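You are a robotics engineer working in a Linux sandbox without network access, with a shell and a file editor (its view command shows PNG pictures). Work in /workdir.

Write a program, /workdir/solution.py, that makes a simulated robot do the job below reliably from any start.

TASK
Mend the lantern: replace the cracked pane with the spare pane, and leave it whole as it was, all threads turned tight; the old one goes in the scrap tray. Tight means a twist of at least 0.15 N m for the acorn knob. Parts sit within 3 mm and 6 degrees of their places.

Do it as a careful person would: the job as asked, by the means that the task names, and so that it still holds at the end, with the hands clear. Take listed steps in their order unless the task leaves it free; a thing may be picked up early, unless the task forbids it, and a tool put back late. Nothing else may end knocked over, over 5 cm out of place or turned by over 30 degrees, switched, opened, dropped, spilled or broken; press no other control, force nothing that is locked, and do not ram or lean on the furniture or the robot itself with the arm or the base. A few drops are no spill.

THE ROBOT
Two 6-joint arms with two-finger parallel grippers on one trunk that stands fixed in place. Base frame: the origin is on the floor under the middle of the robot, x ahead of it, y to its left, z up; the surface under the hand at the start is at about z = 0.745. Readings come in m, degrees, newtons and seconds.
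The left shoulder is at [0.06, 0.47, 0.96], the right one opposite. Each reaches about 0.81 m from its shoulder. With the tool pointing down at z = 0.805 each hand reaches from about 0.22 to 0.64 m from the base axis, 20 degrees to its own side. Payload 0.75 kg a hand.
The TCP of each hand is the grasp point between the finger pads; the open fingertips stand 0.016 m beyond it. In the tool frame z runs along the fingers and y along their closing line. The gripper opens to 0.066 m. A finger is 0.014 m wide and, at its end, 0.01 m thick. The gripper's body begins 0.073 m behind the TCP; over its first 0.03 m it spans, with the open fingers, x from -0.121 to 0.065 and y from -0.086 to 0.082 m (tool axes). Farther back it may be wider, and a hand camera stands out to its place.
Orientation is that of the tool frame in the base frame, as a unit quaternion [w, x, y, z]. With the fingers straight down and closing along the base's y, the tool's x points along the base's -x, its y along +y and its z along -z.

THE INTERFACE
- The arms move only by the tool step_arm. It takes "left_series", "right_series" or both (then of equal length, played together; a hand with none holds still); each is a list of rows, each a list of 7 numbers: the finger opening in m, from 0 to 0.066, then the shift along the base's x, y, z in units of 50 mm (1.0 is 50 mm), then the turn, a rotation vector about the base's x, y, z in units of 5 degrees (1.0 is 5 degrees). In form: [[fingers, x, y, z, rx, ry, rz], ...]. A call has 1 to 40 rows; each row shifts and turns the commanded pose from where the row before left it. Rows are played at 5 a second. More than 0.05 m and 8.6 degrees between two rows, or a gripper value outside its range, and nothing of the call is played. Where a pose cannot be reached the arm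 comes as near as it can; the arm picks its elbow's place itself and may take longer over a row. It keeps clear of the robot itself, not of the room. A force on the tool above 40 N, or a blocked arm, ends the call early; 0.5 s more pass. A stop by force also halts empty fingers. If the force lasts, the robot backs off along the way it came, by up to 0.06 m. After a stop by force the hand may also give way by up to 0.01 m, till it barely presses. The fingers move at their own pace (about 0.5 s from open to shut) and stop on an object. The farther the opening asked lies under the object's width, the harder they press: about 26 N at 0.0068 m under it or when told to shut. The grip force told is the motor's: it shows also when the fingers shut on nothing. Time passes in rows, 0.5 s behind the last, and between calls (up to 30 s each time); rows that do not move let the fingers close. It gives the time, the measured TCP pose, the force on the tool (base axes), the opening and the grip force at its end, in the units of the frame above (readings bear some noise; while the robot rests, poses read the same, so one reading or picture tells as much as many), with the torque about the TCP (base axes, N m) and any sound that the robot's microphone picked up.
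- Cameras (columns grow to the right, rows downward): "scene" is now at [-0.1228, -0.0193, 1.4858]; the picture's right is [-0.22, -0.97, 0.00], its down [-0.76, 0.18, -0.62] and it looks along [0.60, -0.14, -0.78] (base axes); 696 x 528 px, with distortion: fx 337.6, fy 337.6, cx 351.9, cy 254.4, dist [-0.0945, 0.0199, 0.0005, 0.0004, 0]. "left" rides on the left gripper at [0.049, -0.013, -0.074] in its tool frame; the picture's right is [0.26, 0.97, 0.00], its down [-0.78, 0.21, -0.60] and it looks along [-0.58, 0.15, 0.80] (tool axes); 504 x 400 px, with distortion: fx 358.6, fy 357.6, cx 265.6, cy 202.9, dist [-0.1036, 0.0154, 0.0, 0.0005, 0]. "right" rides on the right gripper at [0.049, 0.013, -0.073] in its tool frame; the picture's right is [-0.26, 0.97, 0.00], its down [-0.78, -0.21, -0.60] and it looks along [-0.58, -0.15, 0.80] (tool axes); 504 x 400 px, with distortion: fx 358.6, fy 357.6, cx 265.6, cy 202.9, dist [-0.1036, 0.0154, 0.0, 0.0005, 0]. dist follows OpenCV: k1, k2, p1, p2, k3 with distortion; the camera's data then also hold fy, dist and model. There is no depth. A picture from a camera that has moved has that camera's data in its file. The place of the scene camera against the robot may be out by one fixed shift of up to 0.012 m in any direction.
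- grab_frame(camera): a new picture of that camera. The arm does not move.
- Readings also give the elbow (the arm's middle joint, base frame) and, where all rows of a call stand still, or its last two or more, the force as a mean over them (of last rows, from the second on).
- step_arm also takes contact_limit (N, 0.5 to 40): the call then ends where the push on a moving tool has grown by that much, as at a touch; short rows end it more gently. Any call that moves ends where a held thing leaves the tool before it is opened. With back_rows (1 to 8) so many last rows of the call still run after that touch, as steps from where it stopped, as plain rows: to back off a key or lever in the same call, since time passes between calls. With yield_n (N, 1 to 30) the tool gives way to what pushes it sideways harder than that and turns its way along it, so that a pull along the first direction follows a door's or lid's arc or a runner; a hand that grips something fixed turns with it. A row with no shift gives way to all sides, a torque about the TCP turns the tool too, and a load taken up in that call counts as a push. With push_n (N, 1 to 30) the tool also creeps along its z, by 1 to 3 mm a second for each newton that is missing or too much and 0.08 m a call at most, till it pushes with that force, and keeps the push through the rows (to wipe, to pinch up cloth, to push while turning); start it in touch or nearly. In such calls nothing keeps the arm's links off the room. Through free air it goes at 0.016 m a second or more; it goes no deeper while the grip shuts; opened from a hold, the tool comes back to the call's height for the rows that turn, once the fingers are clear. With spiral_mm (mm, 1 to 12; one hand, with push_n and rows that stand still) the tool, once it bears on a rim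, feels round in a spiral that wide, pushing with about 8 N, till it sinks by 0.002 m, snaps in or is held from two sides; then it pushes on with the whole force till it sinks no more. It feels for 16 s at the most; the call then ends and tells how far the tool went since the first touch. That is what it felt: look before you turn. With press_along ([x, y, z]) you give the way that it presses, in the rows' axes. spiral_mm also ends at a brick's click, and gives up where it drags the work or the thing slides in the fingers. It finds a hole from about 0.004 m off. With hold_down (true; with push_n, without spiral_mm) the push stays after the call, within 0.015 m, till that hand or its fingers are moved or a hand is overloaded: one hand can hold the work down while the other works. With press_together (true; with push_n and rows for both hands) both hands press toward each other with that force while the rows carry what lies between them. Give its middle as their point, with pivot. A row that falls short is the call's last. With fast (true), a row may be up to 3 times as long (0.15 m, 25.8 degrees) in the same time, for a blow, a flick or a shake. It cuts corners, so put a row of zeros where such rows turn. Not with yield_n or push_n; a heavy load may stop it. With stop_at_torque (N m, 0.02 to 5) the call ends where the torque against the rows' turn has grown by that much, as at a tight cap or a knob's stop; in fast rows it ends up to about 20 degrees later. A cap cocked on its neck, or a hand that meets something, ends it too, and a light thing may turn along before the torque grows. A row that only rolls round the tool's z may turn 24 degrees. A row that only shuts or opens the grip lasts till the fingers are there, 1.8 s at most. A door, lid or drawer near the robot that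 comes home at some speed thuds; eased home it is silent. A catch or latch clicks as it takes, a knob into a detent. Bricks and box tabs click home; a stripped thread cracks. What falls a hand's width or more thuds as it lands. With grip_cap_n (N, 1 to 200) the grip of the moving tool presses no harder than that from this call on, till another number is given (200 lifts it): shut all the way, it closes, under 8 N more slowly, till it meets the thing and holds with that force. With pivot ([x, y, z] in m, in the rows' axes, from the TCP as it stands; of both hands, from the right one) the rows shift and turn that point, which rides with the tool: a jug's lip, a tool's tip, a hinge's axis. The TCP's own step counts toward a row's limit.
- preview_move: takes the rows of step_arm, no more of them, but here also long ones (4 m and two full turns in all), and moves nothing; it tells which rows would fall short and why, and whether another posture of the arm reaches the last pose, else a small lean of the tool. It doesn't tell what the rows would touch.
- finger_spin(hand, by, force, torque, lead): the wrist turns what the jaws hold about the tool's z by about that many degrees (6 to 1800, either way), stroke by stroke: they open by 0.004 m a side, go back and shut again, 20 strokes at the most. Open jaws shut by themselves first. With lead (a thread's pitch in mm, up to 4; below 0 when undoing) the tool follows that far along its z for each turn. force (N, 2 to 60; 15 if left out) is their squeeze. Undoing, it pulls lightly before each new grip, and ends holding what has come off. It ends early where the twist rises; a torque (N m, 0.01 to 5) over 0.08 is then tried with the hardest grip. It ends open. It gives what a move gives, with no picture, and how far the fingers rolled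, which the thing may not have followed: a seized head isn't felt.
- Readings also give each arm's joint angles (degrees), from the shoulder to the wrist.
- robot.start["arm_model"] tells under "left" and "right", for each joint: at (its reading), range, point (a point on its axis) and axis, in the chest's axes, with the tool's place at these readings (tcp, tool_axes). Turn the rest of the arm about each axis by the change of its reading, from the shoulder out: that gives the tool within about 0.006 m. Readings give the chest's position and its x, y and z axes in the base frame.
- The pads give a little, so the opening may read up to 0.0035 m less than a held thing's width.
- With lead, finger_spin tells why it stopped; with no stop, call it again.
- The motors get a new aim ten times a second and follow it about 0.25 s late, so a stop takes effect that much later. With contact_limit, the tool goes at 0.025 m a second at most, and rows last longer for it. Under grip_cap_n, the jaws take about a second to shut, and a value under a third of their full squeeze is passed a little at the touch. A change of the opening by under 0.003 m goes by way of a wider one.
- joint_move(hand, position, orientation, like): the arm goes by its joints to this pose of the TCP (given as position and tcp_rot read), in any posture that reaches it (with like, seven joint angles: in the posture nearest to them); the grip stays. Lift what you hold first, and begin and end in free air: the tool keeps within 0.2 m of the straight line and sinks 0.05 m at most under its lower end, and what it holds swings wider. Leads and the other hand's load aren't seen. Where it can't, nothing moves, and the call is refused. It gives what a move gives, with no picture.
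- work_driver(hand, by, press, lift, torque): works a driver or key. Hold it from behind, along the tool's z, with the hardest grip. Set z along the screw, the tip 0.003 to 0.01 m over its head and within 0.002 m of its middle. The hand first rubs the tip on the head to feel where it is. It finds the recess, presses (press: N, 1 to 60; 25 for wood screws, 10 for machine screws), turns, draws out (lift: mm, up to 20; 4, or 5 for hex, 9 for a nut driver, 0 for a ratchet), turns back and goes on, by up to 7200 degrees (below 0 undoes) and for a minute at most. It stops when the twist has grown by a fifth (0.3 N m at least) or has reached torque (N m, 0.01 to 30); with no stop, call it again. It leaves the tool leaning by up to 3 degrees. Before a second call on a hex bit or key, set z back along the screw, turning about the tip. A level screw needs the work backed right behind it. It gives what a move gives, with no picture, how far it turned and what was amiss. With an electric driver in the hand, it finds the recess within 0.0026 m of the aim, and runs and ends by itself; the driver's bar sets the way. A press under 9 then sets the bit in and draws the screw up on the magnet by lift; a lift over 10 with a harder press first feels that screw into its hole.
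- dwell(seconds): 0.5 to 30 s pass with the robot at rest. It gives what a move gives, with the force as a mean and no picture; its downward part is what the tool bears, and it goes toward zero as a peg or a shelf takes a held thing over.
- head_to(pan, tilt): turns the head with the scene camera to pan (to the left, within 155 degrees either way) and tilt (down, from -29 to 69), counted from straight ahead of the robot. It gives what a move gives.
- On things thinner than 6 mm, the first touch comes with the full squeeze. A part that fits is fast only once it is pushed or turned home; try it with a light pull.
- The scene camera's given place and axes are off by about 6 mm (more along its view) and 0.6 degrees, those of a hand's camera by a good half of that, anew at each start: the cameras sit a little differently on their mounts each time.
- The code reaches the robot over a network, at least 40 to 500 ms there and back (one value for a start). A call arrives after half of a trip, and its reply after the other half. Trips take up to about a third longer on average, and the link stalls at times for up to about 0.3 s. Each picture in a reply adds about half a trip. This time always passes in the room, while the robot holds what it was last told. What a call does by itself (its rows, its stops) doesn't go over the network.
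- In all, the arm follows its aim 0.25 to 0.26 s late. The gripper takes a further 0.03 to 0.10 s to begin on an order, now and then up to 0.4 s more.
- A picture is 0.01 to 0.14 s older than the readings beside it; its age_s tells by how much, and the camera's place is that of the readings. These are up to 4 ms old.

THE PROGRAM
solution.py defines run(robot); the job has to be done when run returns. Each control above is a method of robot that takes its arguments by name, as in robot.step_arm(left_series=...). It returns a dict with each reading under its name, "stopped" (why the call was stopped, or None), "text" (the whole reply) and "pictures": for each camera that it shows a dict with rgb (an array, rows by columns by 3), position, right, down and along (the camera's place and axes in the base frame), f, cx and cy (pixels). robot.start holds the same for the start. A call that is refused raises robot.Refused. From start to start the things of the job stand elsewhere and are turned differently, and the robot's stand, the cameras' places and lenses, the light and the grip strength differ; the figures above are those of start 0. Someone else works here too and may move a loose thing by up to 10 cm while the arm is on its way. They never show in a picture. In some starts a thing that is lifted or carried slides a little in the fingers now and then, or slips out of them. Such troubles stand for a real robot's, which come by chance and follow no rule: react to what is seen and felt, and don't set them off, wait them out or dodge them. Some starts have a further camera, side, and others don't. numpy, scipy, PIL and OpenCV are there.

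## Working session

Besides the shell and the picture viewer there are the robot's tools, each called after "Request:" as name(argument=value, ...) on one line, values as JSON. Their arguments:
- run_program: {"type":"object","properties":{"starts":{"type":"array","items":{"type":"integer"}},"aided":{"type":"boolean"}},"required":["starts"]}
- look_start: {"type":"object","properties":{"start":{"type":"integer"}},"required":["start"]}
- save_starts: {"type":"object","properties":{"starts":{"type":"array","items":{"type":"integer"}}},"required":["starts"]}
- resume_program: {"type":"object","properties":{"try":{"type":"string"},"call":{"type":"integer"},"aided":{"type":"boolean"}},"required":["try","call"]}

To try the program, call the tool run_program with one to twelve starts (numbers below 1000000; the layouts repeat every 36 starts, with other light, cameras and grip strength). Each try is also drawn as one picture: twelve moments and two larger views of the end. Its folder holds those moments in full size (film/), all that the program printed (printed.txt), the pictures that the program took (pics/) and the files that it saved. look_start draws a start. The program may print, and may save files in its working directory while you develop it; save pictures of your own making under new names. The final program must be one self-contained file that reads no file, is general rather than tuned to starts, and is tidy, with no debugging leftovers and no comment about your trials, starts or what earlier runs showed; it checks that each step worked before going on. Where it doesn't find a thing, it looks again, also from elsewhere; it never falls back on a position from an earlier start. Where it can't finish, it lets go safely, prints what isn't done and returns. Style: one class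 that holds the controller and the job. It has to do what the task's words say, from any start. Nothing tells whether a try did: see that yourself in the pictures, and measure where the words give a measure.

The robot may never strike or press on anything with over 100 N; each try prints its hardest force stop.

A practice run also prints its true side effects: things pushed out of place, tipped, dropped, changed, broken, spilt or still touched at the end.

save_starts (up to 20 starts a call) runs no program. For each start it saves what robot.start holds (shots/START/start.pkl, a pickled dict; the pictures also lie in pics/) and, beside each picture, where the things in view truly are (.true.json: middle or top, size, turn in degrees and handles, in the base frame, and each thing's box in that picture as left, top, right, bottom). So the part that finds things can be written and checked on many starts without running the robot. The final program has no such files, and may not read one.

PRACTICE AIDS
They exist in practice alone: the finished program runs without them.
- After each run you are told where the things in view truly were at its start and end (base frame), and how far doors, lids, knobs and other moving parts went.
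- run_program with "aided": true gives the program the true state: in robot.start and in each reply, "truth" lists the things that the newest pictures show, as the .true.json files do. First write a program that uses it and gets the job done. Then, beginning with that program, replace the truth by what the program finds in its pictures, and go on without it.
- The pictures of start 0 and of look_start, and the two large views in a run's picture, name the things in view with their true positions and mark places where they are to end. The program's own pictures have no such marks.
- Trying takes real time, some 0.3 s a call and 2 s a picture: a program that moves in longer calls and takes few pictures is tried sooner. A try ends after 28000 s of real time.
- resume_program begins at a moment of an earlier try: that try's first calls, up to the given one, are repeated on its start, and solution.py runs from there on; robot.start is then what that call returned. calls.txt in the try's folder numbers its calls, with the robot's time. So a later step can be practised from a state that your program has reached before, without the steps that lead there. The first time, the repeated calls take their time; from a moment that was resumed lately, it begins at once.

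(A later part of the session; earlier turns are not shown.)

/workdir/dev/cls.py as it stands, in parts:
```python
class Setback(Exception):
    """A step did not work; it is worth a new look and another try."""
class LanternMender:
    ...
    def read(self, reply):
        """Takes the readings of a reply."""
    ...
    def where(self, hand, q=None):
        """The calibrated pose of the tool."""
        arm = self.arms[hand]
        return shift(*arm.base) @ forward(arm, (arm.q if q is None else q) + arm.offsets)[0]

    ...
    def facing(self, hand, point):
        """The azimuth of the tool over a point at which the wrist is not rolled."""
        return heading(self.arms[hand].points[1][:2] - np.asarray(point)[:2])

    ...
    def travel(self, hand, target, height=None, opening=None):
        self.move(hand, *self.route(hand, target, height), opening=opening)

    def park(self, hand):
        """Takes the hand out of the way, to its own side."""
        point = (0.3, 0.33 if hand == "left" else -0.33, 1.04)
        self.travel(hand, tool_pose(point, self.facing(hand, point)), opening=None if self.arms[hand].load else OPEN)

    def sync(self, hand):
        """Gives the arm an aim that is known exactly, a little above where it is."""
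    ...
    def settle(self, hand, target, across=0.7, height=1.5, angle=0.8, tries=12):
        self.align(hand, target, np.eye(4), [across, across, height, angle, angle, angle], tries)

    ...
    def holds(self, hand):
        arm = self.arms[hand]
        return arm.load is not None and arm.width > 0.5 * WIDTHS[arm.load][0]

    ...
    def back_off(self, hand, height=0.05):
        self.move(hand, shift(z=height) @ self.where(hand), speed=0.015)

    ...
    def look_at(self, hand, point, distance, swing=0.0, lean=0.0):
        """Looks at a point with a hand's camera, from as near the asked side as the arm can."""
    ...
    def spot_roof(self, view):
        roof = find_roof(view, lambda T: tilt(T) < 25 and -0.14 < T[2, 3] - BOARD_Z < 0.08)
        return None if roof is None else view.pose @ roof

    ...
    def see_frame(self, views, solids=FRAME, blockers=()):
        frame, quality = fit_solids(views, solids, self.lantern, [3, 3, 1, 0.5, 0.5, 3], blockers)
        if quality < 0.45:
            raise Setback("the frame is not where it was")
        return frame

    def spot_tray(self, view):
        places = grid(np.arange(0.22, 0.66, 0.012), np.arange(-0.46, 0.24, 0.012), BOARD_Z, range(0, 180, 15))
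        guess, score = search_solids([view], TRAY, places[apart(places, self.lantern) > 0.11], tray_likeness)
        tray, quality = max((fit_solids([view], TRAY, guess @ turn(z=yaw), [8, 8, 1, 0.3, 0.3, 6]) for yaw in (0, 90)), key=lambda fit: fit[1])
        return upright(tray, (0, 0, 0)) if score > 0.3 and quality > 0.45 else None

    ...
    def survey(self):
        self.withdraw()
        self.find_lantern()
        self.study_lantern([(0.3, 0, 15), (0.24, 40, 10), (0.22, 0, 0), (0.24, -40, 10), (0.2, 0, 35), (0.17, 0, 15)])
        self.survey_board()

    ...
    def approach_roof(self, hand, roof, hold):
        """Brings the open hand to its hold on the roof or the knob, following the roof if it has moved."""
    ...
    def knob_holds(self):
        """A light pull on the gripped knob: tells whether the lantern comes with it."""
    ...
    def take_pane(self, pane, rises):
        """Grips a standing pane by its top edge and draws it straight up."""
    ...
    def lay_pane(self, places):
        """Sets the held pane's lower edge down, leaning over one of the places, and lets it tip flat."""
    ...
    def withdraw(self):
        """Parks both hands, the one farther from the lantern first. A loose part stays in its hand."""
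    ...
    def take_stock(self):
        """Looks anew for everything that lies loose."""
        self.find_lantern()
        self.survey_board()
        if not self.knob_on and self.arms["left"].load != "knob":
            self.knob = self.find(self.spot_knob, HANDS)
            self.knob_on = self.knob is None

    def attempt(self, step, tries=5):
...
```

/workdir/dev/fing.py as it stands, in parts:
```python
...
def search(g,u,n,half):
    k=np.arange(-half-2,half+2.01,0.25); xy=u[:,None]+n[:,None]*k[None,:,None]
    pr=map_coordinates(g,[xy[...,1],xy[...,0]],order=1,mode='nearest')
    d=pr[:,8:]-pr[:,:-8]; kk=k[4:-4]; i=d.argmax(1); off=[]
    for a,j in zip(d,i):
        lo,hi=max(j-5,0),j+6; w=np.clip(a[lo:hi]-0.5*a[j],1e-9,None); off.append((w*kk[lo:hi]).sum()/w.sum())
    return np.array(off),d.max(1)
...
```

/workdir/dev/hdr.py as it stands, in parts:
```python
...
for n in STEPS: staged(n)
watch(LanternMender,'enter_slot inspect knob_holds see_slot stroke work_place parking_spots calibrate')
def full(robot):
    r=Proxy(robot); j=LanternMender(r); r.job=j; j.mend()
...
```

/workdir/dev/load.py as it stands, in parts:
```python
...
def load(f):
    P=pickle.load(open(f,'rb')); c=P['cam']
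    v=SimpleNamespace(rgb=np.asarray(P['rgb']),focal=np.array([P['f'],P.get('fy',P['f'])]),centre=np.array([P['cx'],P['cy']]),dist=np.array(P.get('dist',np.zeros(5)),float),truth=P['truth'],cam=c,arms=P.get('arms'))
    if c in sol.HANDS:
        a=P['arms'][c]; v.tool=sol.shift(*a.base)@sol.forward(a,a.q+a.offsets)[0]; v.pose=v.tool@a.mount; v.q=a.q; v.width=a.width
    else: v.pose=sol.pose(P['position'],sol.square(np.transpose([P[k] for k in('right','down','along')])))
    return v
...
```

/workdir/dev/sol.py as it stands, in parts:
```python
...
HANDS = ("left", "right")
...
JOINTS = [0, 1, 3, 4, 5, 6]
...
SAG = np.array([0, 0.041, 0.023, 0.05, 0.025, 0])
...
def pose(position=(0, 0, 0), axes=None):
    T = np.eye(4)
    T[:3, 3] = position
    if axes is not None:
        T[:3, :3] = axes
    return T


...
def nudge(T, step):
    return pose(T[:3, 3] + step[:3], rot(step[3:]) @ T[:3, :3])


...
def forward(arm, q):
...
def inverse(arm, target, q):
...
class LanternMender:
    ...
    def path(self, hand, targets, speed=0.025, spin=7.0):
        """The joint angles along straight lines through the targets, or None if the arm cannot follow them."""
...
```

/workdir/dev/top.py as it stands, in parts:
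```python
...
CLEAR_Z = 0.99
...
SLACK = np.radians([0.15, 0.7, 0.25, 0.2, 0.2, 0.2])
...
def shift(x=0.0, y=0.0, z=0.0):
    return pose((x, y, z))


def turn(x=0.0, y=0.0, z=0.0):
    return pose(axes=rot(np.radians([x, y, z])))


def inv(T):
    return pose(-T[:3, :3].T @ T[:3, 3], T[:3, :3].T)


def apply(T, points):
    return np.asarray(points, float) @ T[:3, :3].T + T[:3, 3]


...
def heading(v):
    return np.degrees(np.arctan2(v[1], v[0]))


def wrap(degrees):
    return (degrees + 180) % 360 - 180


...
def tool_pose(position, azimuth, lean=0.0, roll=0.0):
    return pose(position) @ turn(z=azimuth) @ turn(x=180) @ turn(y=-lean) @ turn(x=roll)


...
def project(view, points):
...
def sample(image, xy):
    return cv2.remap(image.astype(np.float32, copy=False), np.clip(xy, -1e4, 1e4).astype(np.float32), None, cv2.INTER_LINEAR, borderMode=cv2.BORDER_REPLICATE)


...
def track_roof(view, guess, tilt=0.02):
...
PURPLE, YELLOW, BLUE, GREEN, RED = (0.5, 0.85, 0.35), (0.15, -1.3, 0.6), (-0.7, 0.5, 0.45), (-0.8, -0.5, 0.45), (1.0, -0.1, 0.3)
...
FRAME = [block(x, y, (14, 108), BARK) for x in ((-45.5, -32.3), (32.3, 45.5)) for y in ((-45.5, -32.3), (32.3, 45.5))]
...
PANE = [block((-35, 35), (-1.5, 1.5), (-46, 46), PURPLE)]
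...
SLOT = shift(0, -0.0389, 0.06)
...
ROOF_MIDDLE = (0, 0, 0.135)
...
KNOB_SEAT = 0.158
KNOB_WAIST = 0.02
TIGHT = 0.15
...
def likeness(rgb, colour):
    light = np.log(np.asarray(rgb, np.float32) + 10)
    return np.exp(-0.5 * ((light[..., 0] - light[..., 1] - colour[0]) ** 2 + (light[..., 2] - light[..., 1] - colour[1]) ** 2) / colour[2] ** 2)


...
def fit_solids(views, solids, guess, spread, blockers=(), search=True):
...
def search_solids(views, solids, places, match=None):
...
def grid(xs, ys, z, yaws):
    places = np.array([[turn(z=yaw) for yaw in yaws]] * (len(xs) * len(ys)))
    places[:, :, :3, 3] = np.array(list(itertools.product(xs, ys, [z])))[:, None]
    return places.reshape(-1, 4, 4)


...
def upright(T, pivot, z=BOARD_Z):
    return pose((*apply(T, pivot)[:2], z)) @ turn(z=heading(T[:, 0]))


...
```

```bash
cd /workdir; cat > dev/t31.py <<'EOF'
import sys,glob; sys.path.insert(0,'/workdir/dev')
from load import *
from sol import *
d=sys.argv[1]; lo,hi=int(sys.argv[2]),int(sys.argv[3])
for f in sorted(glob.glob(f'/workdir/runs/{d}/c*.pkl')):
    b=f.split('/')[-1]
    if b=='calls.pkl' or 'scene' in b or 'side' in b: continue
    n=int(b[1:].split('_')[0])
    if not lo<=n<=hi: continue
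    P=pickle.load(open(f,'rb')); a=P['arms'][P['cam']]
    print(n,P['cam'][0],'q',np.degrees(a.q).round(0),'lag',np.degrees(a.aim-a.q-SAG*forward(a,a.q)[1][2]).round(2),'F',a.force.round(0),a.load)
EOF
python3 dev/t31.py 037_start3 9 112
```

```text
9 l q [48.  6. 86. -1. 74.  3.] lag [ 0.12  0.75 -0.16 -0.26 -0.49  0.06] F [-4.  5. -2.] None
11 l q [54. 33. 52. -8. 89. 50.] lag [ 0.09  0.7  -0.03 -0.19 -0.12  0.02] F [-6.  8. -3.] None
13 l q [46. 37. 45. -0. 98.  2.] lag [-0.12  1.01 -0.74  0.22  0.33 -0.29] F [-8.  8. -4.] None
15 l q [ 37.  25.  65.   7.  83. -48.] lag [-0.21 -0.65  0.32  0.39 -0.17 -0.4 ] F [ 9. -7.  3.] None
17 l q [ 53. -18. 129.  -9.  34.  15.] lag [ 0.05 -0.19  0.57  0.25 -0.4  -0.18] F [ 4. -3.  1.] None
19 l q [48. 15. 84. -1. 65.  3.] lag [-0.55  0.86 -0.21  0.32  0.02 -0.65] F [-5.  5. -2.] None
22 r q [55. 29. 52. -1. 85.  3.] lag [ 0.16  0.81 -0.06 -0.09 -0.07 -0.23] F [-7. -8. -5.] None
24 r q [ 42.  42.  41.  15.  85. -50.] lag [ 0.04  1.27 -0.98  0.08  0.36 -0.33] F [-10. -10.  -2.] None
26 r q [55. 40. 44. -0. 81.  1.] lag [ 0.    1.18 -0.92 -0.19  0.41  0.3 ] F [ -7. -10.  -4.] None
28 r q [ 69.  43.  41. -21.  82.  56.] lag [-0.11  0.91 -0.35  0.1   0.17  0.14] F [ -4. -10.  -4.] None
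30 r q [ 58.  -1. 111.  -6.  35.   9.] lag [-0.21 -0.37  0.66  0.41 -0.35 -0.25] F [4. 7. 0.] None
32 r q [54. 37. 51. -0. 78.  1.] lag [-0.14  1.06 -0.55  0.06  0.22  0.02] F [-6. -9. -2.] None
35 l q [58.  3. 85. -1. 93. 51.] lag [ 0.07  0.57 -0.26 -0.28 -0.12  0.11] F [-2.  6. -4.] None
37 l q [44. -2. 90. -2. 91. 10.] lag [-0.05 -0.34  0.04 -0.02  0.19 -0.1 ] F [ 5. -5.  3.] None
40 r q [58.  4. 83.  1. 94. 46.] lag [ 0.04  0.99 -1.13  0.11  0.68  0.19] F [-4. -5. -4.] None
42 r q [43. -0. 87.  1. 94.  5.] lag [-0.07 -0.23  0.12 -0.02  0.05 -0.36] F [ 2.  2. -1.] None
45 r q [47.  5. 82.  1. 95.  4.] lag [ 0.01  0.66 -0.55  0.06  0.34  0.06] F [-5. -5. -3.] None
48 l q [45. 41. 44. -1. 85. -1.] lag [ 0.16  0.87 -0.06  0.15 -0.32 -0.05] F [-3.  3.  0.] None
52 l q [45. 41. 49. -1. 81. -0.] lag [ 0.12 -0.21 -0.95  0.05  0.45 -0.03] F [-1.  2. -3.] None
61 l q [52. 32. 67. -3. 74.  5.] lag [ 0.96 -4.46  0.64  0.19 -0.51  0.42] F [ 21. -23.  -6.] lantern
78 l q [49.  5. 81. -1. 94.  9.] lag [ 0.08  0.73 -0.53  0.04  0.11 -0.1 ] F [-4.  4. -4.] None
81 l q [59.  2. 86. -1. 92. 51.] lag [ 0.04  1.29 -1.45  0.16  0.72  0.39] F [-4.  5. -3.] None
83 l q [44. -2. 89. -2. 92. 10.] lag [-0.07 -0.41  0.21  0.14  0.08 -0.05] F [ 4. -5.  2.] None
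86 r q [58.  4. 83.  1. 94. 46.] lag [ 0.15  0.77 -0.51 -0.04  0.2   0.43] F [-3. -5. -4.] None
88 r q [43. -0. 88.  1. 93.  5.] lag [-0.08 -0.38  0.03 -0.02  0.15 -0.23] F [3. 2. 0.] None
91 l q [61. 17. 77. -8. 78. 43.] lag [ 0.14  1.   -0.83 -0.02  0.33 -0.1 ] F [-4.  7. -3.] None
93 l q [ 45.   2. 102.   9.  56. -28.] lag [-0.32 -0.31  0.29  0.34 -0.1  -0.63] F [ 4. -6.  0.] None
95 l q [54.  7. 96. -2. 61.  5.] lag [ 0.1   0.77 -0.36 -0.05  0.22  0.08] F [-3.  5. -2.] None
98 r q [ 52.  35.  48.   7.  90. -37.] lag [ 0.06  1.13 -0.62  0.2   0.13 -0.19] F [ -8. -10.  -4.] None
100 r q [ 66.  24.  72. -10.  67.  30.] lag [ 0.13 -0.31 -0.23 -0.05  0.42  0.11] F [4. 9. 2.] None
102 r q [59. 26. 68.  1. 72. -0.] lag [ 0.24  0.78 -0.16  0.03 -0.22  0.12] F [-4. -9. -2.] None
105 l q [51. 38. 48. -1. 93.  2.] lag [ 0.11  0.22  0.8  -0.07 -0.44 -0.22] F [ 3. -4.  3.] None
109 l q [51. 38. 53. -2. 89.  2.] lag [-0.08 -0.72 -0.32  0.15 -0.    0.08] F [-0.  0. -3.] None
```

```bash
cd /workdir; sed -n '/^#52 /,/^#77 /p' runs/037_start4/trace.txt | cut -c1-110; python3 dev/t31.py 037_start4 56 70;  sed -n '/^#63 /,/^#70 /p' runs/037_start3/trace.txt | cut -c1-110; python3 - <<'EOF'
import pickle,numpy as np
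f=open('/workdir/runs/037_start3/calls.pkl','rb')
while True:
    n,name,k,r=pickle.load(f)
    if 57<=n<=66 and name=='step_arm': print(n,(np.array(k['left_series'])[:,1:].sum(0)*[50,50,50,5,5,5]).round(1),r['left_joint angles'],r['left_ft_torque'])
    if n==60: print(r['text'][:900])
    if n>66: break
EOF
```

```text
#52 81.9 L 2 p=457.3 55.2 936.9 F=2 -1 -0 Tz=-0.02 w=50.0 gf=0 
#53 82.9 L 2 p=457.8 55.0 934.7 F=6 -6 -0 Tz=0.03 w=50.0 gf=0 
#54 83.8 L 2 p=457.8 55.2 934.7 F=-2 2 -1 Tz=0.02 w=50.0 gf=0 
#55 84.8 L 2 p=457.8 55.2 934.8 F=-1 1 -2 Tz=-0.04 w=50.0 gf=0 
#56 85.8 L 2 p=456.9 55.2 936.8 F=-4 6 -2 Tz=-0.03 w=50.0 gf=0 
#57 86.8 L 2 p=456.9 55.1 936.9 F=-3 4 0 Tz=0.01 w=50.0 gf=0 
#58 87.8 L 2 p=457.0 55.0 935.7 F=2 -2 2 Tz=0.01 w=50.0 gf=0 
#59 88.8 L 2 p=457.3 54.7 935.3 F=3 -3 2 Tz=0.0 w=50.0 gf=0 
#60 89.7 L 2 p=457.2 54.7 935.1 F=1 -1 2 Tz=-0.03 w=50.0 gf=0 
#61 90.7 L 2 p=456.9 54.8 932.5 F=3 -2 2 Tz=-0.02 w=50.0 gf=0 
#62 92.4 L 2 grip_cap_n=200 p=457.3 55.3 932.4 F=-2 3 1 Tz=0.01 w=24.2 gf=25 
#63 93.6 L 3 p=456.6 56.0 957.2 F=-8 9 -9 Tz=0.0 w=24.0 gf=25 
#64 94.6 L 2 p=456.3 56.0 959.4 F=-7 8 -10 Tz=-0.01 w=24.0 gf=24 
#65 96.6 L 7 p=399.6 25.0 933.4 F=16 -19 -6 Tz=-0.06 w=23.6 gf=23 
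#66 pic left
#67 98.3 L 2 p=395.4 22.6 933.6 F=16 -20 -5 Tz=0.0 w=23.4 gf=23 
#68 99.3 L 2 p=389.7 19.1 933.6 F=8 -12 -11 Tz=-0.02 w=23.4 gf=23 
#69 100.3 L 2 p=389.9 19.6 934.1 F=13 -16 -10 Tz=0.03 w=23.4 gf=24 
#70 101.2 L 2 p=392.0 22.0 934.3 F=12 -16 -10 Tz=0.02 w=23.4 gf=24 
#71 102.3 L 2 p=394.5 21.9 938.3 F=9 -12 -12 Tz=0.0 w=23.4 gf=23 
#72 103.7 L 4 p=392.2 25.2 934.2 F=-6 7 -4 Tz=0.01 w=23.4 gf=23 
#73 105.1 L 4 p=391.9 26.3 933.2 F=2 -2 7 Tz=0.02 w=23.4 gf=23 
#74 106.5 L 4 p=391.5 26.8 933.0 F=-1 1 3 Tz=0.03 w=23.4 gf=23 
#75 107.9 L 4 p=391.2 27.2 932.9 F=-1 0 0 Tz=0.0 w=23.4 gf=24 
#76 109.2 L 3 p=391.2 27.2 933.2 F=-2 3 -3 Tz=-0.03 w=45.4 gf=0 
#77 110.9 L 5 p=391.6 27.7 981.5 F=-1 1 -4 Tz=0.0 w=45.4 gf=0 
66 l q [52. 38. 58.  1. 75. -9.] lag [ 0.75 -3.43  0.23  0.51 -0.28  0.31] F [ 16. -19.  -6.] lantern
#63 96.3 L 2 p=387.6 62.5 938.4 F=15 -20 -10 Tz=-0.04 w=23.4 gf=31 
#64 97.3 L 2 p=387.2 62.5 938.4 F=16 -22 -10 Tz=-0.02 w=23.4 gf=31 
#65 98.3 L 2 p=387.6 63.2 938.1 F=17 -22 -9 Tz=0.01 w=23.4 gf=31 
#66 99.3 L 2 p=388.3 64.1 938.1 F=17 -23 -8 Tz=0.04 w=23.4 gf=31 
#67 100.6 L 4 p=388.2 65.9 937.9 F=-1 0 0 Tz=-0.02 w=23.4 gf=31 
#68 102.0 L 4 p=388.2 66.0 937.8 F=2 -4 5 Tz=0.03 w=23.4 gf=31 
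#69 103.4 L 4 p=388.1 66.1 937.8 F=1 -0 -4 Tz=0.03 w=23.4 gf=31 
#70 104.8 L 3 p=387.9 66.6 937.7 F=3 -4 -0 Tz=0.03 w=45.2 gf=0 
57 [0. 0. 0. 0. 0. 0.] [45.2, 40.6, 0.0, 53.0, -1.3, 76.0, -0.4] [-0.2, -0.17, 0.01]
58 [ 0.2  1.3 33.7 -0.1 -0.1  0.2] [45.2, 40.6, 0.0, 48.4, -1.2, 81.2, -0.6] [-0.13, -0.2, 0.04]
59 [-0.2  0.2  4.1 -0.  -0.   0. ] [45.2, 40.6, 0.0, 47.5, -1.2, 82.0, -0.6] [-0.1, -0.19, 0.01]
60 [-82.1 -14.3  -3.   -0.4  -0.3  -2.2] [51.9, 32.5, 0.0, 66.7, -2.6, 73.4, 5.3] [0.23, 0.08, 0.0]
t: 93.3
left_position: [0.3956, 0.0559, 0.9355]
left_tcp_rot: [0.067, 0.4, 0.914, -0.011]
left_ft_force: [20.8, -22.9, -5.6]
left_ft_torque: [0.23, 0.08, 0.0]
left_grip_width: 0.0234
left_grip_force: 31.0
left_joint angles: [51.9, 32.5, 0.0, 66.7, -2.6, 73.4, 5.3]
left_elbow: [0.188, 0.3056, 1.1825]
right_position: [0.2999, -0.3321, 1.0412]
right_tcp_rot: [-0.007, -0.272, 0.962, 0.006]
right_ft_force: [2.3, 1.8, -0.3]
right_ft_torque: [0.02, 0.04, -0.03]
right_grip_width: 0.066
right_grip_force: 0.1
right_joint angles: [29.2, -15.0, 0.0, 109.6, 0.9, 86.0, -2.5]
right_elbow: [0.0442, -0.4782, 1.2681]
left joints allow a turn about the tool's z of: [180.0, -170.0]
chest position: [0.0, -0.0, 0.96]
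chest axes: [[1.0, 0.0, -0.0001], [0.0, 1.0, 0.0], [0.0001, 0.0, 1.0]]
head pan, tilt: [-3.9, 53.4]
62 [-3.2  9.7  1.2 -2.6 -1.5 -0.2] [52.0, 28.0, 0.0, 74.0, -2.6, 67.5, 5.0] [0.35, 0.03, -0.04]
63 [ 1.2  1.1  0.   0.  -0.   0. ] [52.0, 27.9, 0.0, 74.2, -2.3, 67.4, 4.8] [0.18, -0.05, -0.04]
64 [ 1.7  1.5  0.   0.1 -0.   0. ] [52.0, 27.8, 0.0, 74.3, -2.2, 67.3, 4.8] [0.15, 0.0, -0.02]
65 [ 1.8  1.6  0.   0.1 -0.   0. ] [51.9, 27.8, 0.0, 74.4, -2.0, 67.3, 4.7] [0.16, 0.11, 0.01]
66 [ 1.4  1.3  0.   0.  -0.   0. ] [51.7, 27.7, 0.0, 74.5, -1.8, 67.2, 4.6] [0.12, 0.1, 0.04]
```

```bash
cd /workdir; cat > dev/t32.py <<'EOF'
import sys,glob; sys.path.insert(0,'/workdir/dev')
from load import *
from sol import *
def series(d):
    P=pickle.load(open(sorted(glob.glob(f'/workdir/runs/{d}/c0*left.pkl'))[0],'rb')); A=P['arms']
    f=open(f'/workdir/runs/{d}/calls.pkl','rb'); cmd={}; out=[]
    def told(r,h):
        w,x,y,z=r[h+'_tcp_rot']; return pose(r[h+'_position'],Rotation.from_quat([x,y,z,w]).as_matrix())
    while True:
        try: n,name,k,r=pickle.load(f)
        except EOFError: break
        if name=='joint_move':
            w,x,y,z=k['orientation']; cmd[k['hand']]=pose(k['position'],Rotation.from_quat([x,y,z,w]).as_matrix())
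        if name!='step_arm': continue
        for h in HANDS:
            if h+'_series' in k and h in cmd:
                for row in k[h+'_series']: cmd[h]=nudge(cmd[h],np.array(row[1:])*np.r_[[0.05]*3,[np.radians(5)]*3])
                if r['stopped']: cmd[h]=told(r,h); continue
                if 'out of reach' in r['text']: del cmd[h]; continue
                q=inverse(A[h],told(r,h),np.radians(r[h+'_joint angles'])[JOINTS]); aim=inverse(A[h],cmd[h],q); T,J=forward(A[h],q)
                out.append(SimpleNamespace(n=n,h=h,q=q,aim=aim,T=T,J=J,F=np.array(r[h+'_ft_force']),M=np.array(r[h+'_ft_torque']),w=r[h+'_grip_width'],gf=r[h+'_grip_force']))
    return out
if __name__=='__main__':
  for d in sys.argv[1:]:
    S=series(d); print(d,len(S))
    for h in HANDS:
        s=[x for x in S if x.h==h]; lag=np.array([x.aim-x.q for x in s])
        for lever in (0,0.1,0.2):
            tau=np.array([-(x.J.T@np.r_[x.F,x.M+np.cross(-lever*x.T[:3,2],x.F)]) for x in s]); o=[]
            for j in range(6):
                X=np.c_[lag[:,j],np.ones(len(s)),[x.J[2,j] for x in s]]; c,res,_,_=np.linalg.lstsq(X,tau[:,j],rcond=None); o.append(f'{c[0]:.0f}({np.corrcoef(X@c,tau[:,j])[0,1]:.2f})')
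            print(h,lever,' '.join(o))
EOF
python3 dev/t32.py 037_start3 037_start4
```

```text
037_start3 599
left 0 22(0.20) 61(0.55) 148(0.67) 8(0.47) -35(0.19) 0(0.11)
left 0.1 23(0.27) 90(0.78) 113(0.70) 8(0.41) -9(0.14) 0(0.11)
left 0.2 25(0.34) 120(0.90) 78(0.68) 8(0.39) 16(0.50) 0(0.11)
right 0 29(0.20) 18(0.17) 10(0.16) 29(0.56) 16(0.17) 2(0.33)
right 0.1 26(0.21) 30(0.31) 9(0.19) 21(0.64) 8(0.19) 2(0.33)
right 0.2 22(0.20) 42(0.42) 7(0.25) 14(0.70) 1(0.13) 2(0.33)
037_start4 1625
left 0 29(0.29) 54(0.52) 99(0.52) 4(0.43) -30(0.21) 0(0.15)
left 0.1 19(0.26) 80(0.76) 74(0.54) 4(0.37) -10(0.15) 0(0.15)
left 0.2 8(0.15) 107(0.88) 49(0.51) 4(0.35) 10(0.42) 0(0.15)
right 0 45(0.23) 66(0.26) 24(0.20) 19(0.39) 24(0.20) 0(0.05)
right 0.1 33(0.21) 68(0.35) 21(0.26) 13(0.42) 14(0.25) 0(0.05)
right 0.2 21(0.16) 69(0.41) 19(0.38) 6(0.35) 4(0.25) 0(0.05)
```

```bash
cd /workdir; cat > dev/t33.py <<'EOF'
import sys; sys.path.insert(0,'/workdir/dev')
from t32 import *
im=np.full((800,1500,3),255,np.uint8)
for row,d in enumerate(('037_start3','037_start4')):
    S=series(d)
    for col,j in enumerate((1,2)):
        for x in S:
            tau=-(x.J.T@np.r_[x.F,x.M+np.cross(-0.2*x.T[:3,2],x.F)])[j]; lag=np.degrees(x.aim-x.q-SAG*x.J[2])[j]
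            c=(255,0,0) if x.h=='left' else (0,0,255)
            cv2.circle(im,(int(col*750+430+lag*70),int(row*400+170-tau*18)),2,c,-1)
        for g in range(-6,5): cv2.line(im,(col*750+430+g*70,row*400+5),(col*750+430+g*70,row*400+395),(0,0,0) if g==0 else (220,220,220),1)
        for g in range(-12,10,2): cv2.line(im,(col*750+10,row*400+170-g*18),(col*750+740,row*400+170-g*18),(0,0,0) if g==0 else (220,220,220),1)
cv2.imwrite('/workdir/dev/a.png',im)
EOF
python3 dev/t33.py
```

```text
(no output)
```

View /workdir/dev/a.png

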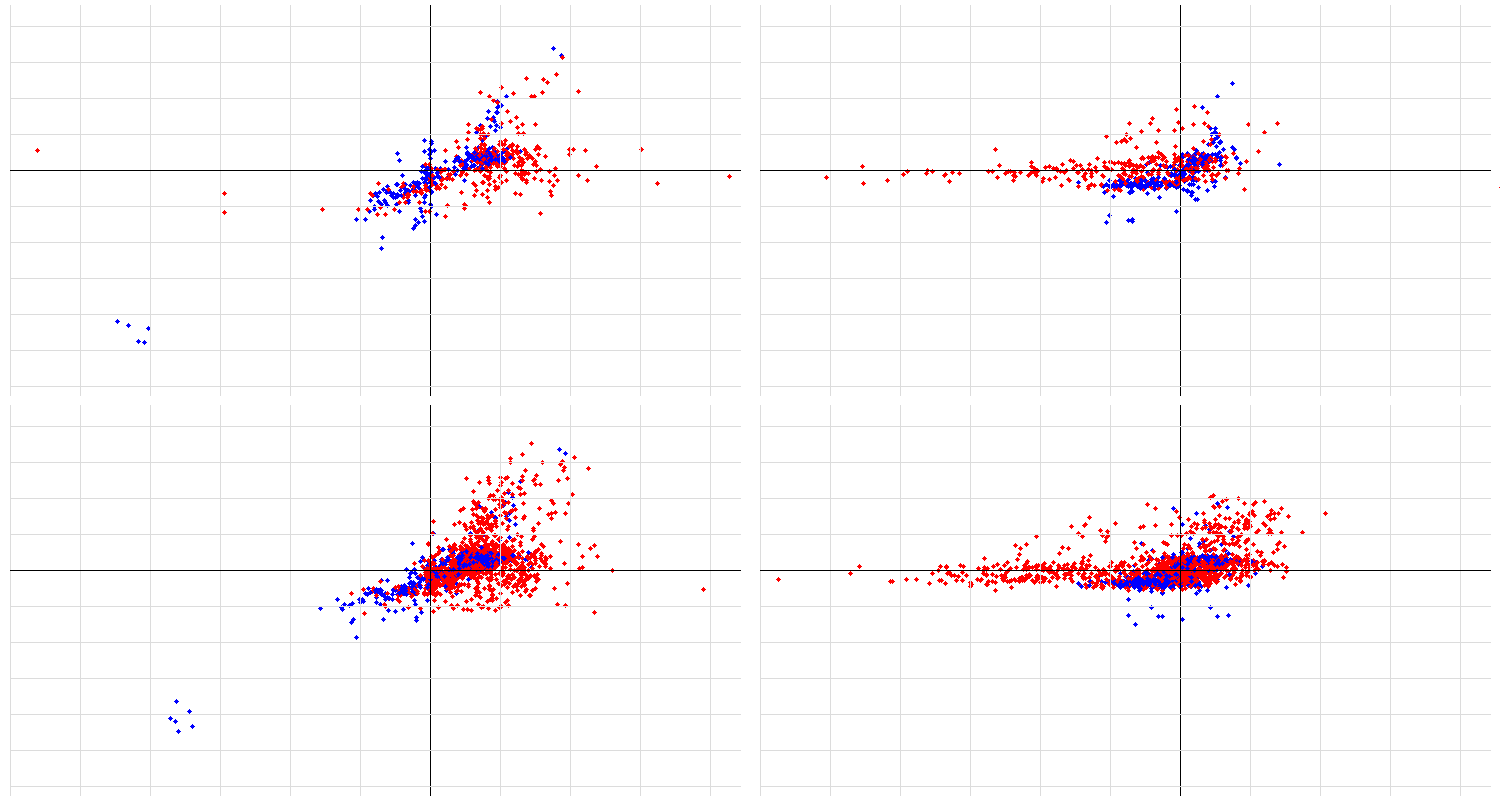

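```bash
cd /workdir; cat > dev/t34.py <<'EOF'
import sys; sys.path.insert(0,'/workdir/dev')
from t32 import *
S=[x for x in series(sys.argv[1]) if x.h==sys.argv[2] and int(sys.argv[3])<=x.n<=int(sys.argv[4])]
for x in S[::int(sys.argv[5])]:
    tau=-(x.J.T@np.r_[x.F,x.M+np.cross(-0.2*x.T[:3,2],x.F)])
    print(x.n,'q',np.degrees(x.q).round(0),'lag',np.degrees(x.aim-x.q-SAG*x.J[2]).round(1),'tau',tau.round(1),'cart',((x.J@(x.aim-x.q))[:3]*1e3).round(0))
EOF
python3 dev/t34.py 037_start4 right 240 480 7
```

```text
241 q [ 47. -18. 122.   2.  73.   9.] lag [-0.1 -0.1  0.2 -0.   0.  -0. ] tau [-0.2 -0.8  0.7  0.1  0.2  0. ] cart [1. 0. 4.]
252 q [ 24.  34.  88.  38.  47. -79.] lag [ 0.   1.   0.2  0.5 -0.1 -0.4] tau [-0.3  0.7  0.1  0.1  0.1  0. ] cart [2. 2. 5.]
259 q [ 24.  34.  88.  38.  49. -80.] lag [-0.1 -0.3 -0.5 -0.1  0.5  0.5] tau [ 0.2 -1.5 -1.   0.   0.2  0. ] cart [ 6.  3. 19.]
271 q [61. 34. 62. -1. 56.  7.] lag [-0.1  0.5  1.2  0.2 -0.8 -0.3] tau [-0.5  0.6  0.5  0.  -0.2  0. ] cart [ 1. -0.  6.]
282 q [61. 34. 64. -0. 53.  6.] lag [-0.1  0.5  1.3  0.1 -0.9  0.1] tau [ 0.2  3.4  2.3  0.  -0.4  0.1] cart [1. 0. 7.]
297 q [62. 34. 63. -3. 55. 13.] lag [ 0.1  0.4  0.1 -0.  -0.3  0. ] tau [ 0.1 -0.1 -0.5 -0.   0.   0. ] cart [ 1.  3. 14.]
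308 q [62. 34. 63. -3. 54. 13.] lag [-0.1  0.6  0.7  0.1 -0.9 -0.1] tau [-0.1  0.8 -0.4 -0.  -0.1  0. ] cart [ 1.  2. 10.]
315 q [62. 34. 64. -3. 53. 13.] lag [-0.1  0.6  0.7  0.1 -0.4  0.1] tau [-0.8  0.4  0.5  0.1 -0.2  0. ] cart [1. 0. 8.]
326 q [62. 34. 64. -2. 53. 13.] lag [-0.1  0.   0.1 -0.1  0.1  0.6] tau [ 0.2 -0.8 -0.8 -0.   0.2  0. ] cart [ 2.  1. 18.]
337 q [62. 34. 63. -3. 54. 15.] lag [-0.1  0.7  0.7  0.4 -0.1 -0.2] tau [ 0.5  0.1  0.4  0.1 -0.2  0.1] cart [-0.  0.  7.]
348 q [62. 34. 64. -3. 53. 15.] lag [-0.2  0.7  0.8  0.3 -0.4 -0.2] tau [ 0.4  1.   0.7 -0.  -0.2 -0. ] cart [ 1. -0.  6.]
355 q [62. 34. 66. -3. 51. 15.] lag [-0.1 -0.   0.3  0.2 -0.5 -0.1] tau [-0.3 -0.3 -0.7  0.1 -0.2  0. ] cart [ 2.  3. 18.]
370 q [63. 33. 64. -3. 53. 16.] lag [ 0.1  0.8  0.   0.2  0.3 -0.2] tau [ 0.5  0.5  0.6 -0.1 -0.2 -0. ] cart [-0.  2. 10.]
377 q [63. 34. 63. -4. 54. 16.] lag [ 0.   1.2 -0.7  0.3  0.7 -0.2] tau [ 0.5  1.  -0.2  0.   0.1  0. ] cart [ 1.  3. 10.]
388 q [63. 35. 63. -4. 53. 16.] lag [-0.1  0.7  0.9  0.2  0.4 -0.3] tau [-0.2  2.3  2.3  0.   0.3  0. ] cart [-0. -2.  5.]
395 q [63. 34. 64. -4. 52. 16.] lag [ 0.   0.1  0.  -0.  -0.1  0.1] tau [ 0.1 -0.7 -1.1 -0.1  0.2 -0.1] cart [ 1.  3. 18.]
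410 q [63. 34. 62. -4. 55. 16.] lag [ 0.   0.5  0.6 -0.  -0.5  0.1] tau [ 0.  -0.2  0.1  0.  -0.2  0. ] cart [ 0.  1. 10.]
421 q [63. 35. 63. -4. 53. 16.] lag [ 0.1  0.7  0.5 -0.1 -0.   0.5] tau [ 0.1  0.5  0.5  0.  -0.2  0. ] cart [-1.  1.  9.]
428 q [63. 35. 64. -4. 52. 17.] lag [-0.1  0.9  1.3  0.3 -0.5  0. ] tau [-0.2  4.8  3.1  0.  -0.3  0. ] cart [-1. -1.  2.]
443 q [63. 34. 62. -4. 54. 17.] lag [ 0.1  0.2  0.4 -0.1 -0.1  0.5] tau [-0.1 -0.4  0.6 -0.1 -0.2 -0.1] cart [-0.  2. 15.]
450 q [63. 34. 62. -5. 54. 19.] lag [ 0.1  1.1 -0.6 -0.   0.3 -0. ] tau [-0.3  1.1 -0.5 -0.  -0.  -0. ] cart [ 1.  3. 12.]
461 q [63. 35. 61. -5. 55. 19.] lag [-0.   0.8  0.6  0.2 -0.5 -0. ] tau [ 0.1  0.1  0.4 -0.  -0.2 -0. ] cart [0. 2. 8.]
468 q [63. 35. 62. -5. 54. 19.] lag [-0.2  0.8  0.2  0.  -0.4 -0.3] tau [-0.2  1.8  0.8 -0.  -0.4 -0. ] cart [ 3.  2. 10.]
```

```bash
cd /workdir; cat > dev/ed.py <<'EOF'
class Ed:
    def __init__(s,f): s.f='/workdir/dev/'+f; s.t=open(s.f).read()
    def r(s,a,b):
        assert s.t.count(a)==1,(s.t.count(a),a); s.t=s.t.replace(a,b); return s
    def fn(s,name,new,indent=4):
        import re
        p=' '*indent; m=re.search(rf'^{p}def {name}\(.*?(?=^{p}def |^{p}# |^\S|\Z)' if indent else rf'^def {name}\(.*?(?=^\S|\Z)',s.t,re.S|re.M); assert m,name
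        old=m.group(0); tail=old[len(old.rstrip('\n')):]
        s.t=s.t[:m.start()]+(new.strip('\n')+tail if new.strip() else '')+s.t[m.end():]; return s
    def w(s): open(s.f,'w').write(s.t)
EOF
cat > dev/e1.py <<'EOF'
from ed import Ed
t=Ed('top.py')
t.r("SAG = np","LADEN_SLACK = np.radians([0.15, 3.8, 0.25, 0.2, 0.2, 0.2])\nSAG = np")
t.r("CLEAR_Z = 0.99\n",'CLEAR_Z = {None: 0.99, "knob": 0.995, "lantern": 0.96, "roof": 1.015, "pane": 1.03}\n')
t.w()
e=Ed('cls.py')
e.r("""            slack = np.clip(slack + q - before, -SLACK, SLACK)
""","""            slack = np.clip(slack + (q - before) * behind / SLACK, -behind, SLACK) if q[1] < before[1] else np.clip(slack + q - before, -behind, SLACK)
""").r("        slack, aims = arm.slack, []\n",'        slack, aims, behind = arm.slack, [], LADEN_SLACK if arm.load == "lantern" else SLACK\n')
e.r("        arm.slack = np.clip(path[-1] + slack - arm.q, -SLACK, SLACK)","        arm.slack = np.clip(path[-1] + slack - arm.q, -behind, SLACK)")
e.r("""        slack, wanted = np.clip(arm.slack + step * [0, 0.5, 0, 0, 0, 0], -SLACK, SLACK), arm.q + step
""","""        behind = np.maximum(SLACK, -arm.slack)
        slack, wanted = np.clip(arm.slack + step * [0, 0.5, 0, 0, 0, 0], -behind, SLACK), arm.q + step
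""").r("np.clip(wanted + slack - arm.q, -SLACK, SLACK)","np.clip(wanted + slack - arm.q, -behind, SLACK)")
e.r("""        height = height or CLEAR_Z + 0.035 * (self.arms[hand].load == "pane")""","""        height = height or CLEAR_Z[self.arms[hand].load]""")
e.r("swing=0.0, lean=0.0, floor=CLEAR_Z):","swing, lean, floor):")
e.r("""        floor = CLEAR_Z + 0.035 * (self.arms[hand].load == "pane")\n""","").r("share * lean, floor)","share * lean, CLEAR_Z[self.arms[hand].load])")
e.r("""                if (abs(q - arm.limits.mean(1)) > np.ptp(arm.limits, axis=1) / 2 - 0.03).any() or q[4] < 0.15 or abs(q - path[-1]).max() > 0.8:""",
"""                if (q < low).any() or (q > high).any() or abs(q - path[-1]).max() > 0.8:""")
e.r("        here, path = self.where(hand), [arm.q]\n","""        here, path = self.where(hand), [arm.q]
        low, high = arm.limits.T + [[0.03], [-0.03]]
        low[4] = 0.15
        low, high = np.minimum(low, arm.q - 0.01), np.maximum(high, arm.q + 0.01)
""")
e.r("""        roof = track_roof(view, guess)
        roof = self.spot_roof(view) if roof is None else roof
        if roof is None:
            raise Setback("the roof is not where it was")
        return roof""","""        for looseness in (0.02, 0.07, None):
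            roof = track_roof(view, guess, looseness) if looseness else self.spot_roof(view)
            if roof is not None:
                return roof
        raise Setback("the roof is not where it was")""")
e.r("def approach_roof(self, hand, roof, hold):","def approach_roof(self, hand, roof, hold, height=1.8):").r("self.settle(hand, seen @ hold, 0.85)","self.settle(hand, seen @ hold, 0.9, height, 1, tries=8)")
e.r("self.approach_roof(hand, self.lantern, hold))\n        self.home","self.approach_roof(hand, self.lantern, hold, 2.5))\n        self.home")
e.r("""        self.lantern = upright(self.approach_roof("left", self.lantern, inv(self.lantern) @ tool_pose(waist, self.facing("left", waist))), ROOF_MIDDLE)""",
"""        hold = inv(self.lantern) @ tool_pose(waist, self.facing("left", waist))
        self.lantern = upright(self.approach_roof("left", self.lantern, hold, 4), ROOF_MIDDLE)""")
e.r("(0, 0, KNOB_SEAT + KNOB_WAIST), shift(z=0.03)","(0, 0, KNOB_SEAT + KNOB_WAIST), shift(z=0.035)")
e.r("""            if abs(self.arms[hand].force[2]) > 22:""","""            if abs(self.arms[hand].force[2] + 8 * (self.arms[hand].load == "lantern")) > 20:""")
e.r("""        self.arms[hand].load, self.arms[hand].hold = name, inv(place) @ self.where(hand)
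""","""        self.arms[hand].load, self.arms[hand].hold = name, inv(place) @ self.where(hand)
        self.roof_on &= name != "roof"
        self.knob_on &= name != "knob"
""")
e.r("""        self.settle(hand, shift(z=0.075) @ grasp, 1.7, 3, 1.2, tries=3)
        self.roof_on = False
""","""        self.settle(hand, shift(z=0.075) @ grasp, 1.7, 3, 1.2, tries=3)
""")
e.r("""            if number >= 6 and not self.knob_holds():
""","""            if number >= 6 and not self.knob_holds() and not self.knob_holds():
""").r("""                self.knob_on = False
                self.back_off("left", 0.03)""","""                self.back_off("left", 0.02)""")
e.r("stop_at_torque=TIGHT)","stop_at_torque=0.2)")
e.r("self.travel(hand, shift(z=0.078) @ self.lantern","self.travel(hand, shift(z=0.085) @ self.lantern")
e.fn('see_slot','''
    def see_slot(self):
        """Looks at the open frame with the right hand's camera. Gives the pose of the pane in its grooves, or None."""
        point, askew = apply(self.lantern, (0, 0, 0.09)), wrap(heading(self.lantern[:, 0]) - self.facing("right", self.lantern[:3, 3]))
        view = self.look_at("right", point, 0.22, askew - 33, 25)
        self.lantern = frame = self.see_frame([view])
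        guess, _ = search_solids([view], PANE, np.array([frame @ SLOT @ shift(z=rise) for rise in np.arange(0, 0.09, 0.003)]))
        fits = [fit_solids([view], PANE, T, [0.3, 0.3, 3, 0.3, 1, 0.3], [(FRAME, frame)]) for T in (frame @ SLOT, guess)]
        pane, quality = max(fits, key=lambda fit: fit[1])
        self.lantern = self.see_frame([self.look_at("right", point, 0.17, askew, 20)])
        return self.lantern @ inv(frame) @ pane if quality > 0.45 else None
''')
e.fn('scrap_pane','''
    def pane_in_tray(self):
        view = self.look_at("right", self.tray[:3, 3], 0.25)
        floor = grid(np.arange(-0.068, 0.069, 0.004), np.arange(-0.056, 0.057, 0.004), 0.006, [0])[:, :3, 3]
        return (sample(likeness(view.rgb, PURPLE), project(view, apply(inv(view.pose) @ self.tray, floor))[None]) > 0.2).mean() > 0.15

    def scrap_pane(self):
        if not self.holds("right"):
            pane = self.see_slot()
            if pane is None and self.pane_moved:
                self.undone += [] if self.pane_in_tray() else ["put the cracked pane in the scrap tray"]
                return
            if pane is None:
                raise Setback("the cracked pane is not seen in the frame")
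            self.pane_moved = True
            self.take_pane(pane, (0.01, 0.025, 0.045, 0.07, 0.09, 0.11))
        tray = self.spot_tray(self.look_at("right", self.tray[:3, 3], 0.3))
        if tray is None:
            raise Setback("the tray is not where it was")
        self.tray = tray
        self.lay_pane([tray @ turn(z=yaw) for yaw in (0, 180, 12, -12, 168, 192, 70, 90, 110, 250, 270, 290)])
        if not self.pane_in_tray():
            raise Setback("the cracked pane is not seen in the tray")
''')
e.r("self.roof_on, self.knob_on, self.spare_racked = True, True, True","self.roof_on, self.knob_on, self.spare_racked, self.pane_moved = True, True, True, False")
e.r("(0.4, 0.4, 1.0, -0.2, 0.4, 1.5, -0.7, 0.4)","(0.4, 0.4, 1.0, -0.2, 0.4)").r("[:3, 3])[2] < 0.002:","[:3, 3])[2] < 0.003:")
e.r("""            self.sync(hand)
            self.park(hand)
""","""            self.park(hand)
            self.sync(hand)
""")
e.r("""        for hand in sorted(HANDS, key""","""        for hand in sorted(HANDS, key""")
e.r("""    def survey(self):
        self.withdraw()
""","""    def survey(self):
        for hand in HANDS:
            self.sync(hand)
            self.park(hand)
""")
e.r("""                if number and step != self.survey:
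                    self.withdraw()
                    self.take_stock()
""","""                if number:
                    self.withdraw()
                if number and step != self.survey:
                    self.take_stock()
""").r("def attempt(self, step, tries=5)","def attempt(self, step, tries=4)")
e.w()
EOF
cd dev; python3 e1.py && ./mk; cd ..; sed -i "s/^watch(LanternMender,'enter_slot/watch(LanternMender,'pane_in_tray enter_slot/" dev/hdr.py
```

```text
(no output)
```

Request:
run_program(starts=[5], aided=true)

```text
start 5: the program ran to its end; ended at 710 s after 407 calls; force stops 0; side effects: none; picture: runs/038_start5/film.png
truly, at the start (base frame, m): lantern frame middle [0.4, 0.058, 0.838], turned -143.0 degrees; spare pane middle [0.494, -0.122, 0.8], turned -95.0 degrees; yellow pane middle [0.368, 0.034, 0.814], turned -53.0 degrees; blue pane middle [0.431, 0.081, 0.814], turned 127.0 degrees; toadstool roof middle [0.4, 0.058, 0.887], turned -143.0 degrees; acorn knob middle [0.4, 0.058, 0.928], turned -143.0 degrees; cracked pane middle [0.376, 0.089, 0.814], turned -143.0 degrees; scrap tray top [0.367, -0.175, 0.758], turned -95.0 degrees; scrap tray middle [0.367, -0.175, 0.763], turned -95.0 degrees; lantern project board middle [0.469, -0.004, 0.756], turned -95.0 degrees; folded green t-shirt middle [0.457, 0.455, 0.776], turned -89.0 degrees; folded green t-shirt middle [0.467, 0.459, 0.755], turned -91.0 degrees
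truly, at the end (base frame, m): lantern frame middle [0.396, 0.047, 0.838], turned -119.0 degrees; spare pane middle [0.495, -0.122, 0.8], turned -95.0 degrees; yellow pane middle [0.377, 0.013, 0.814], turned -29.0 degrees; green pane middle [0.431, 0.027, 0.814], turned 61.0 degrees; blue pane middle [0.415, 0.081, 0.814], turned 151.0 degrees; candle sleeve middle [0.397, 0.046, 0.798], turned -119.0 degrees; toadstool roof middle [0.517, 0.199, 0.779], turned -120.0 degrees; acorn knob middle [0.381, 0.241, 0.77], turned 168.0 degrees; cracked pane middle [0.508, -0.291, 0.762], turned -125.0 degrees; scrap tray top [0.367, -0.175, 0.758], turned -95.0 degrees; scrap tray middle [0.367, -0.175, 0.763], turned -95.0 degrees; folded green t-shirt middle [0.457, 0.455, 0.776], turned -89.0 degrees; purple t-shirt middle [0.481, -0.488, 0.783]; folded green t-shirt middle [0.467, 0.459, 0.755], turned -91.0 degrees; laundry tray middle [0.477, -0.48, 0.772], turned -90.0 degrees; sign letter a middle [0.337, 0.647, 0.751], turned -70.0 degrees
```

```bash
cd /workdir; dev/sm 038
```

```text
--- /workdir/runs/038_start5/
== survey #0-41 cpu 10s L [402.8 64.9 754.0 y-142.4 t0.0]
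== bring_lantern #41-75 cpu 6s L [399.1 55.8 754.0 y-119.4 t0.0]
== remove_knob #75-196 cpu 9s L [398.6 55.1 754.0 y-119.0 t0.0]
== remove_roof #196-232 cpu 3s L [398.7 54.9 754.0 y-119.1 t0.0]
!! scrap_pane #264 Setback('the tray is not where it was') @ scrap_pane
== take_stock #270-306 cpu 9s L [399.5 54.1 754.0 y-118.8 t0.0]
!! scrap_pane #308 Setback('the tray is not where it was') @ scrap_pane
== take_stock #314-342 cpu 7s L [399.4 54.5 754.0 y-118.8 t0.0]
!! scrap_pane #344 Setback('the tray is not where it was') @ scrap_pane
== take_stock #350-378 cpu 7s L [399.2 55.1 754.0 y-118.8 t0.0]
!! scrap_pane #380 Setback('the tray is not where it was') @ scrap_pane
== let_go #380-407 cpu 1s L [399.2 55.1 754.0 y-118.8 t0.0]
Not done: put the cracked pane in the scrap tray; slide the spare pane in; put the roof back on; screw the knob on tight; put the lantern back where it stood
```

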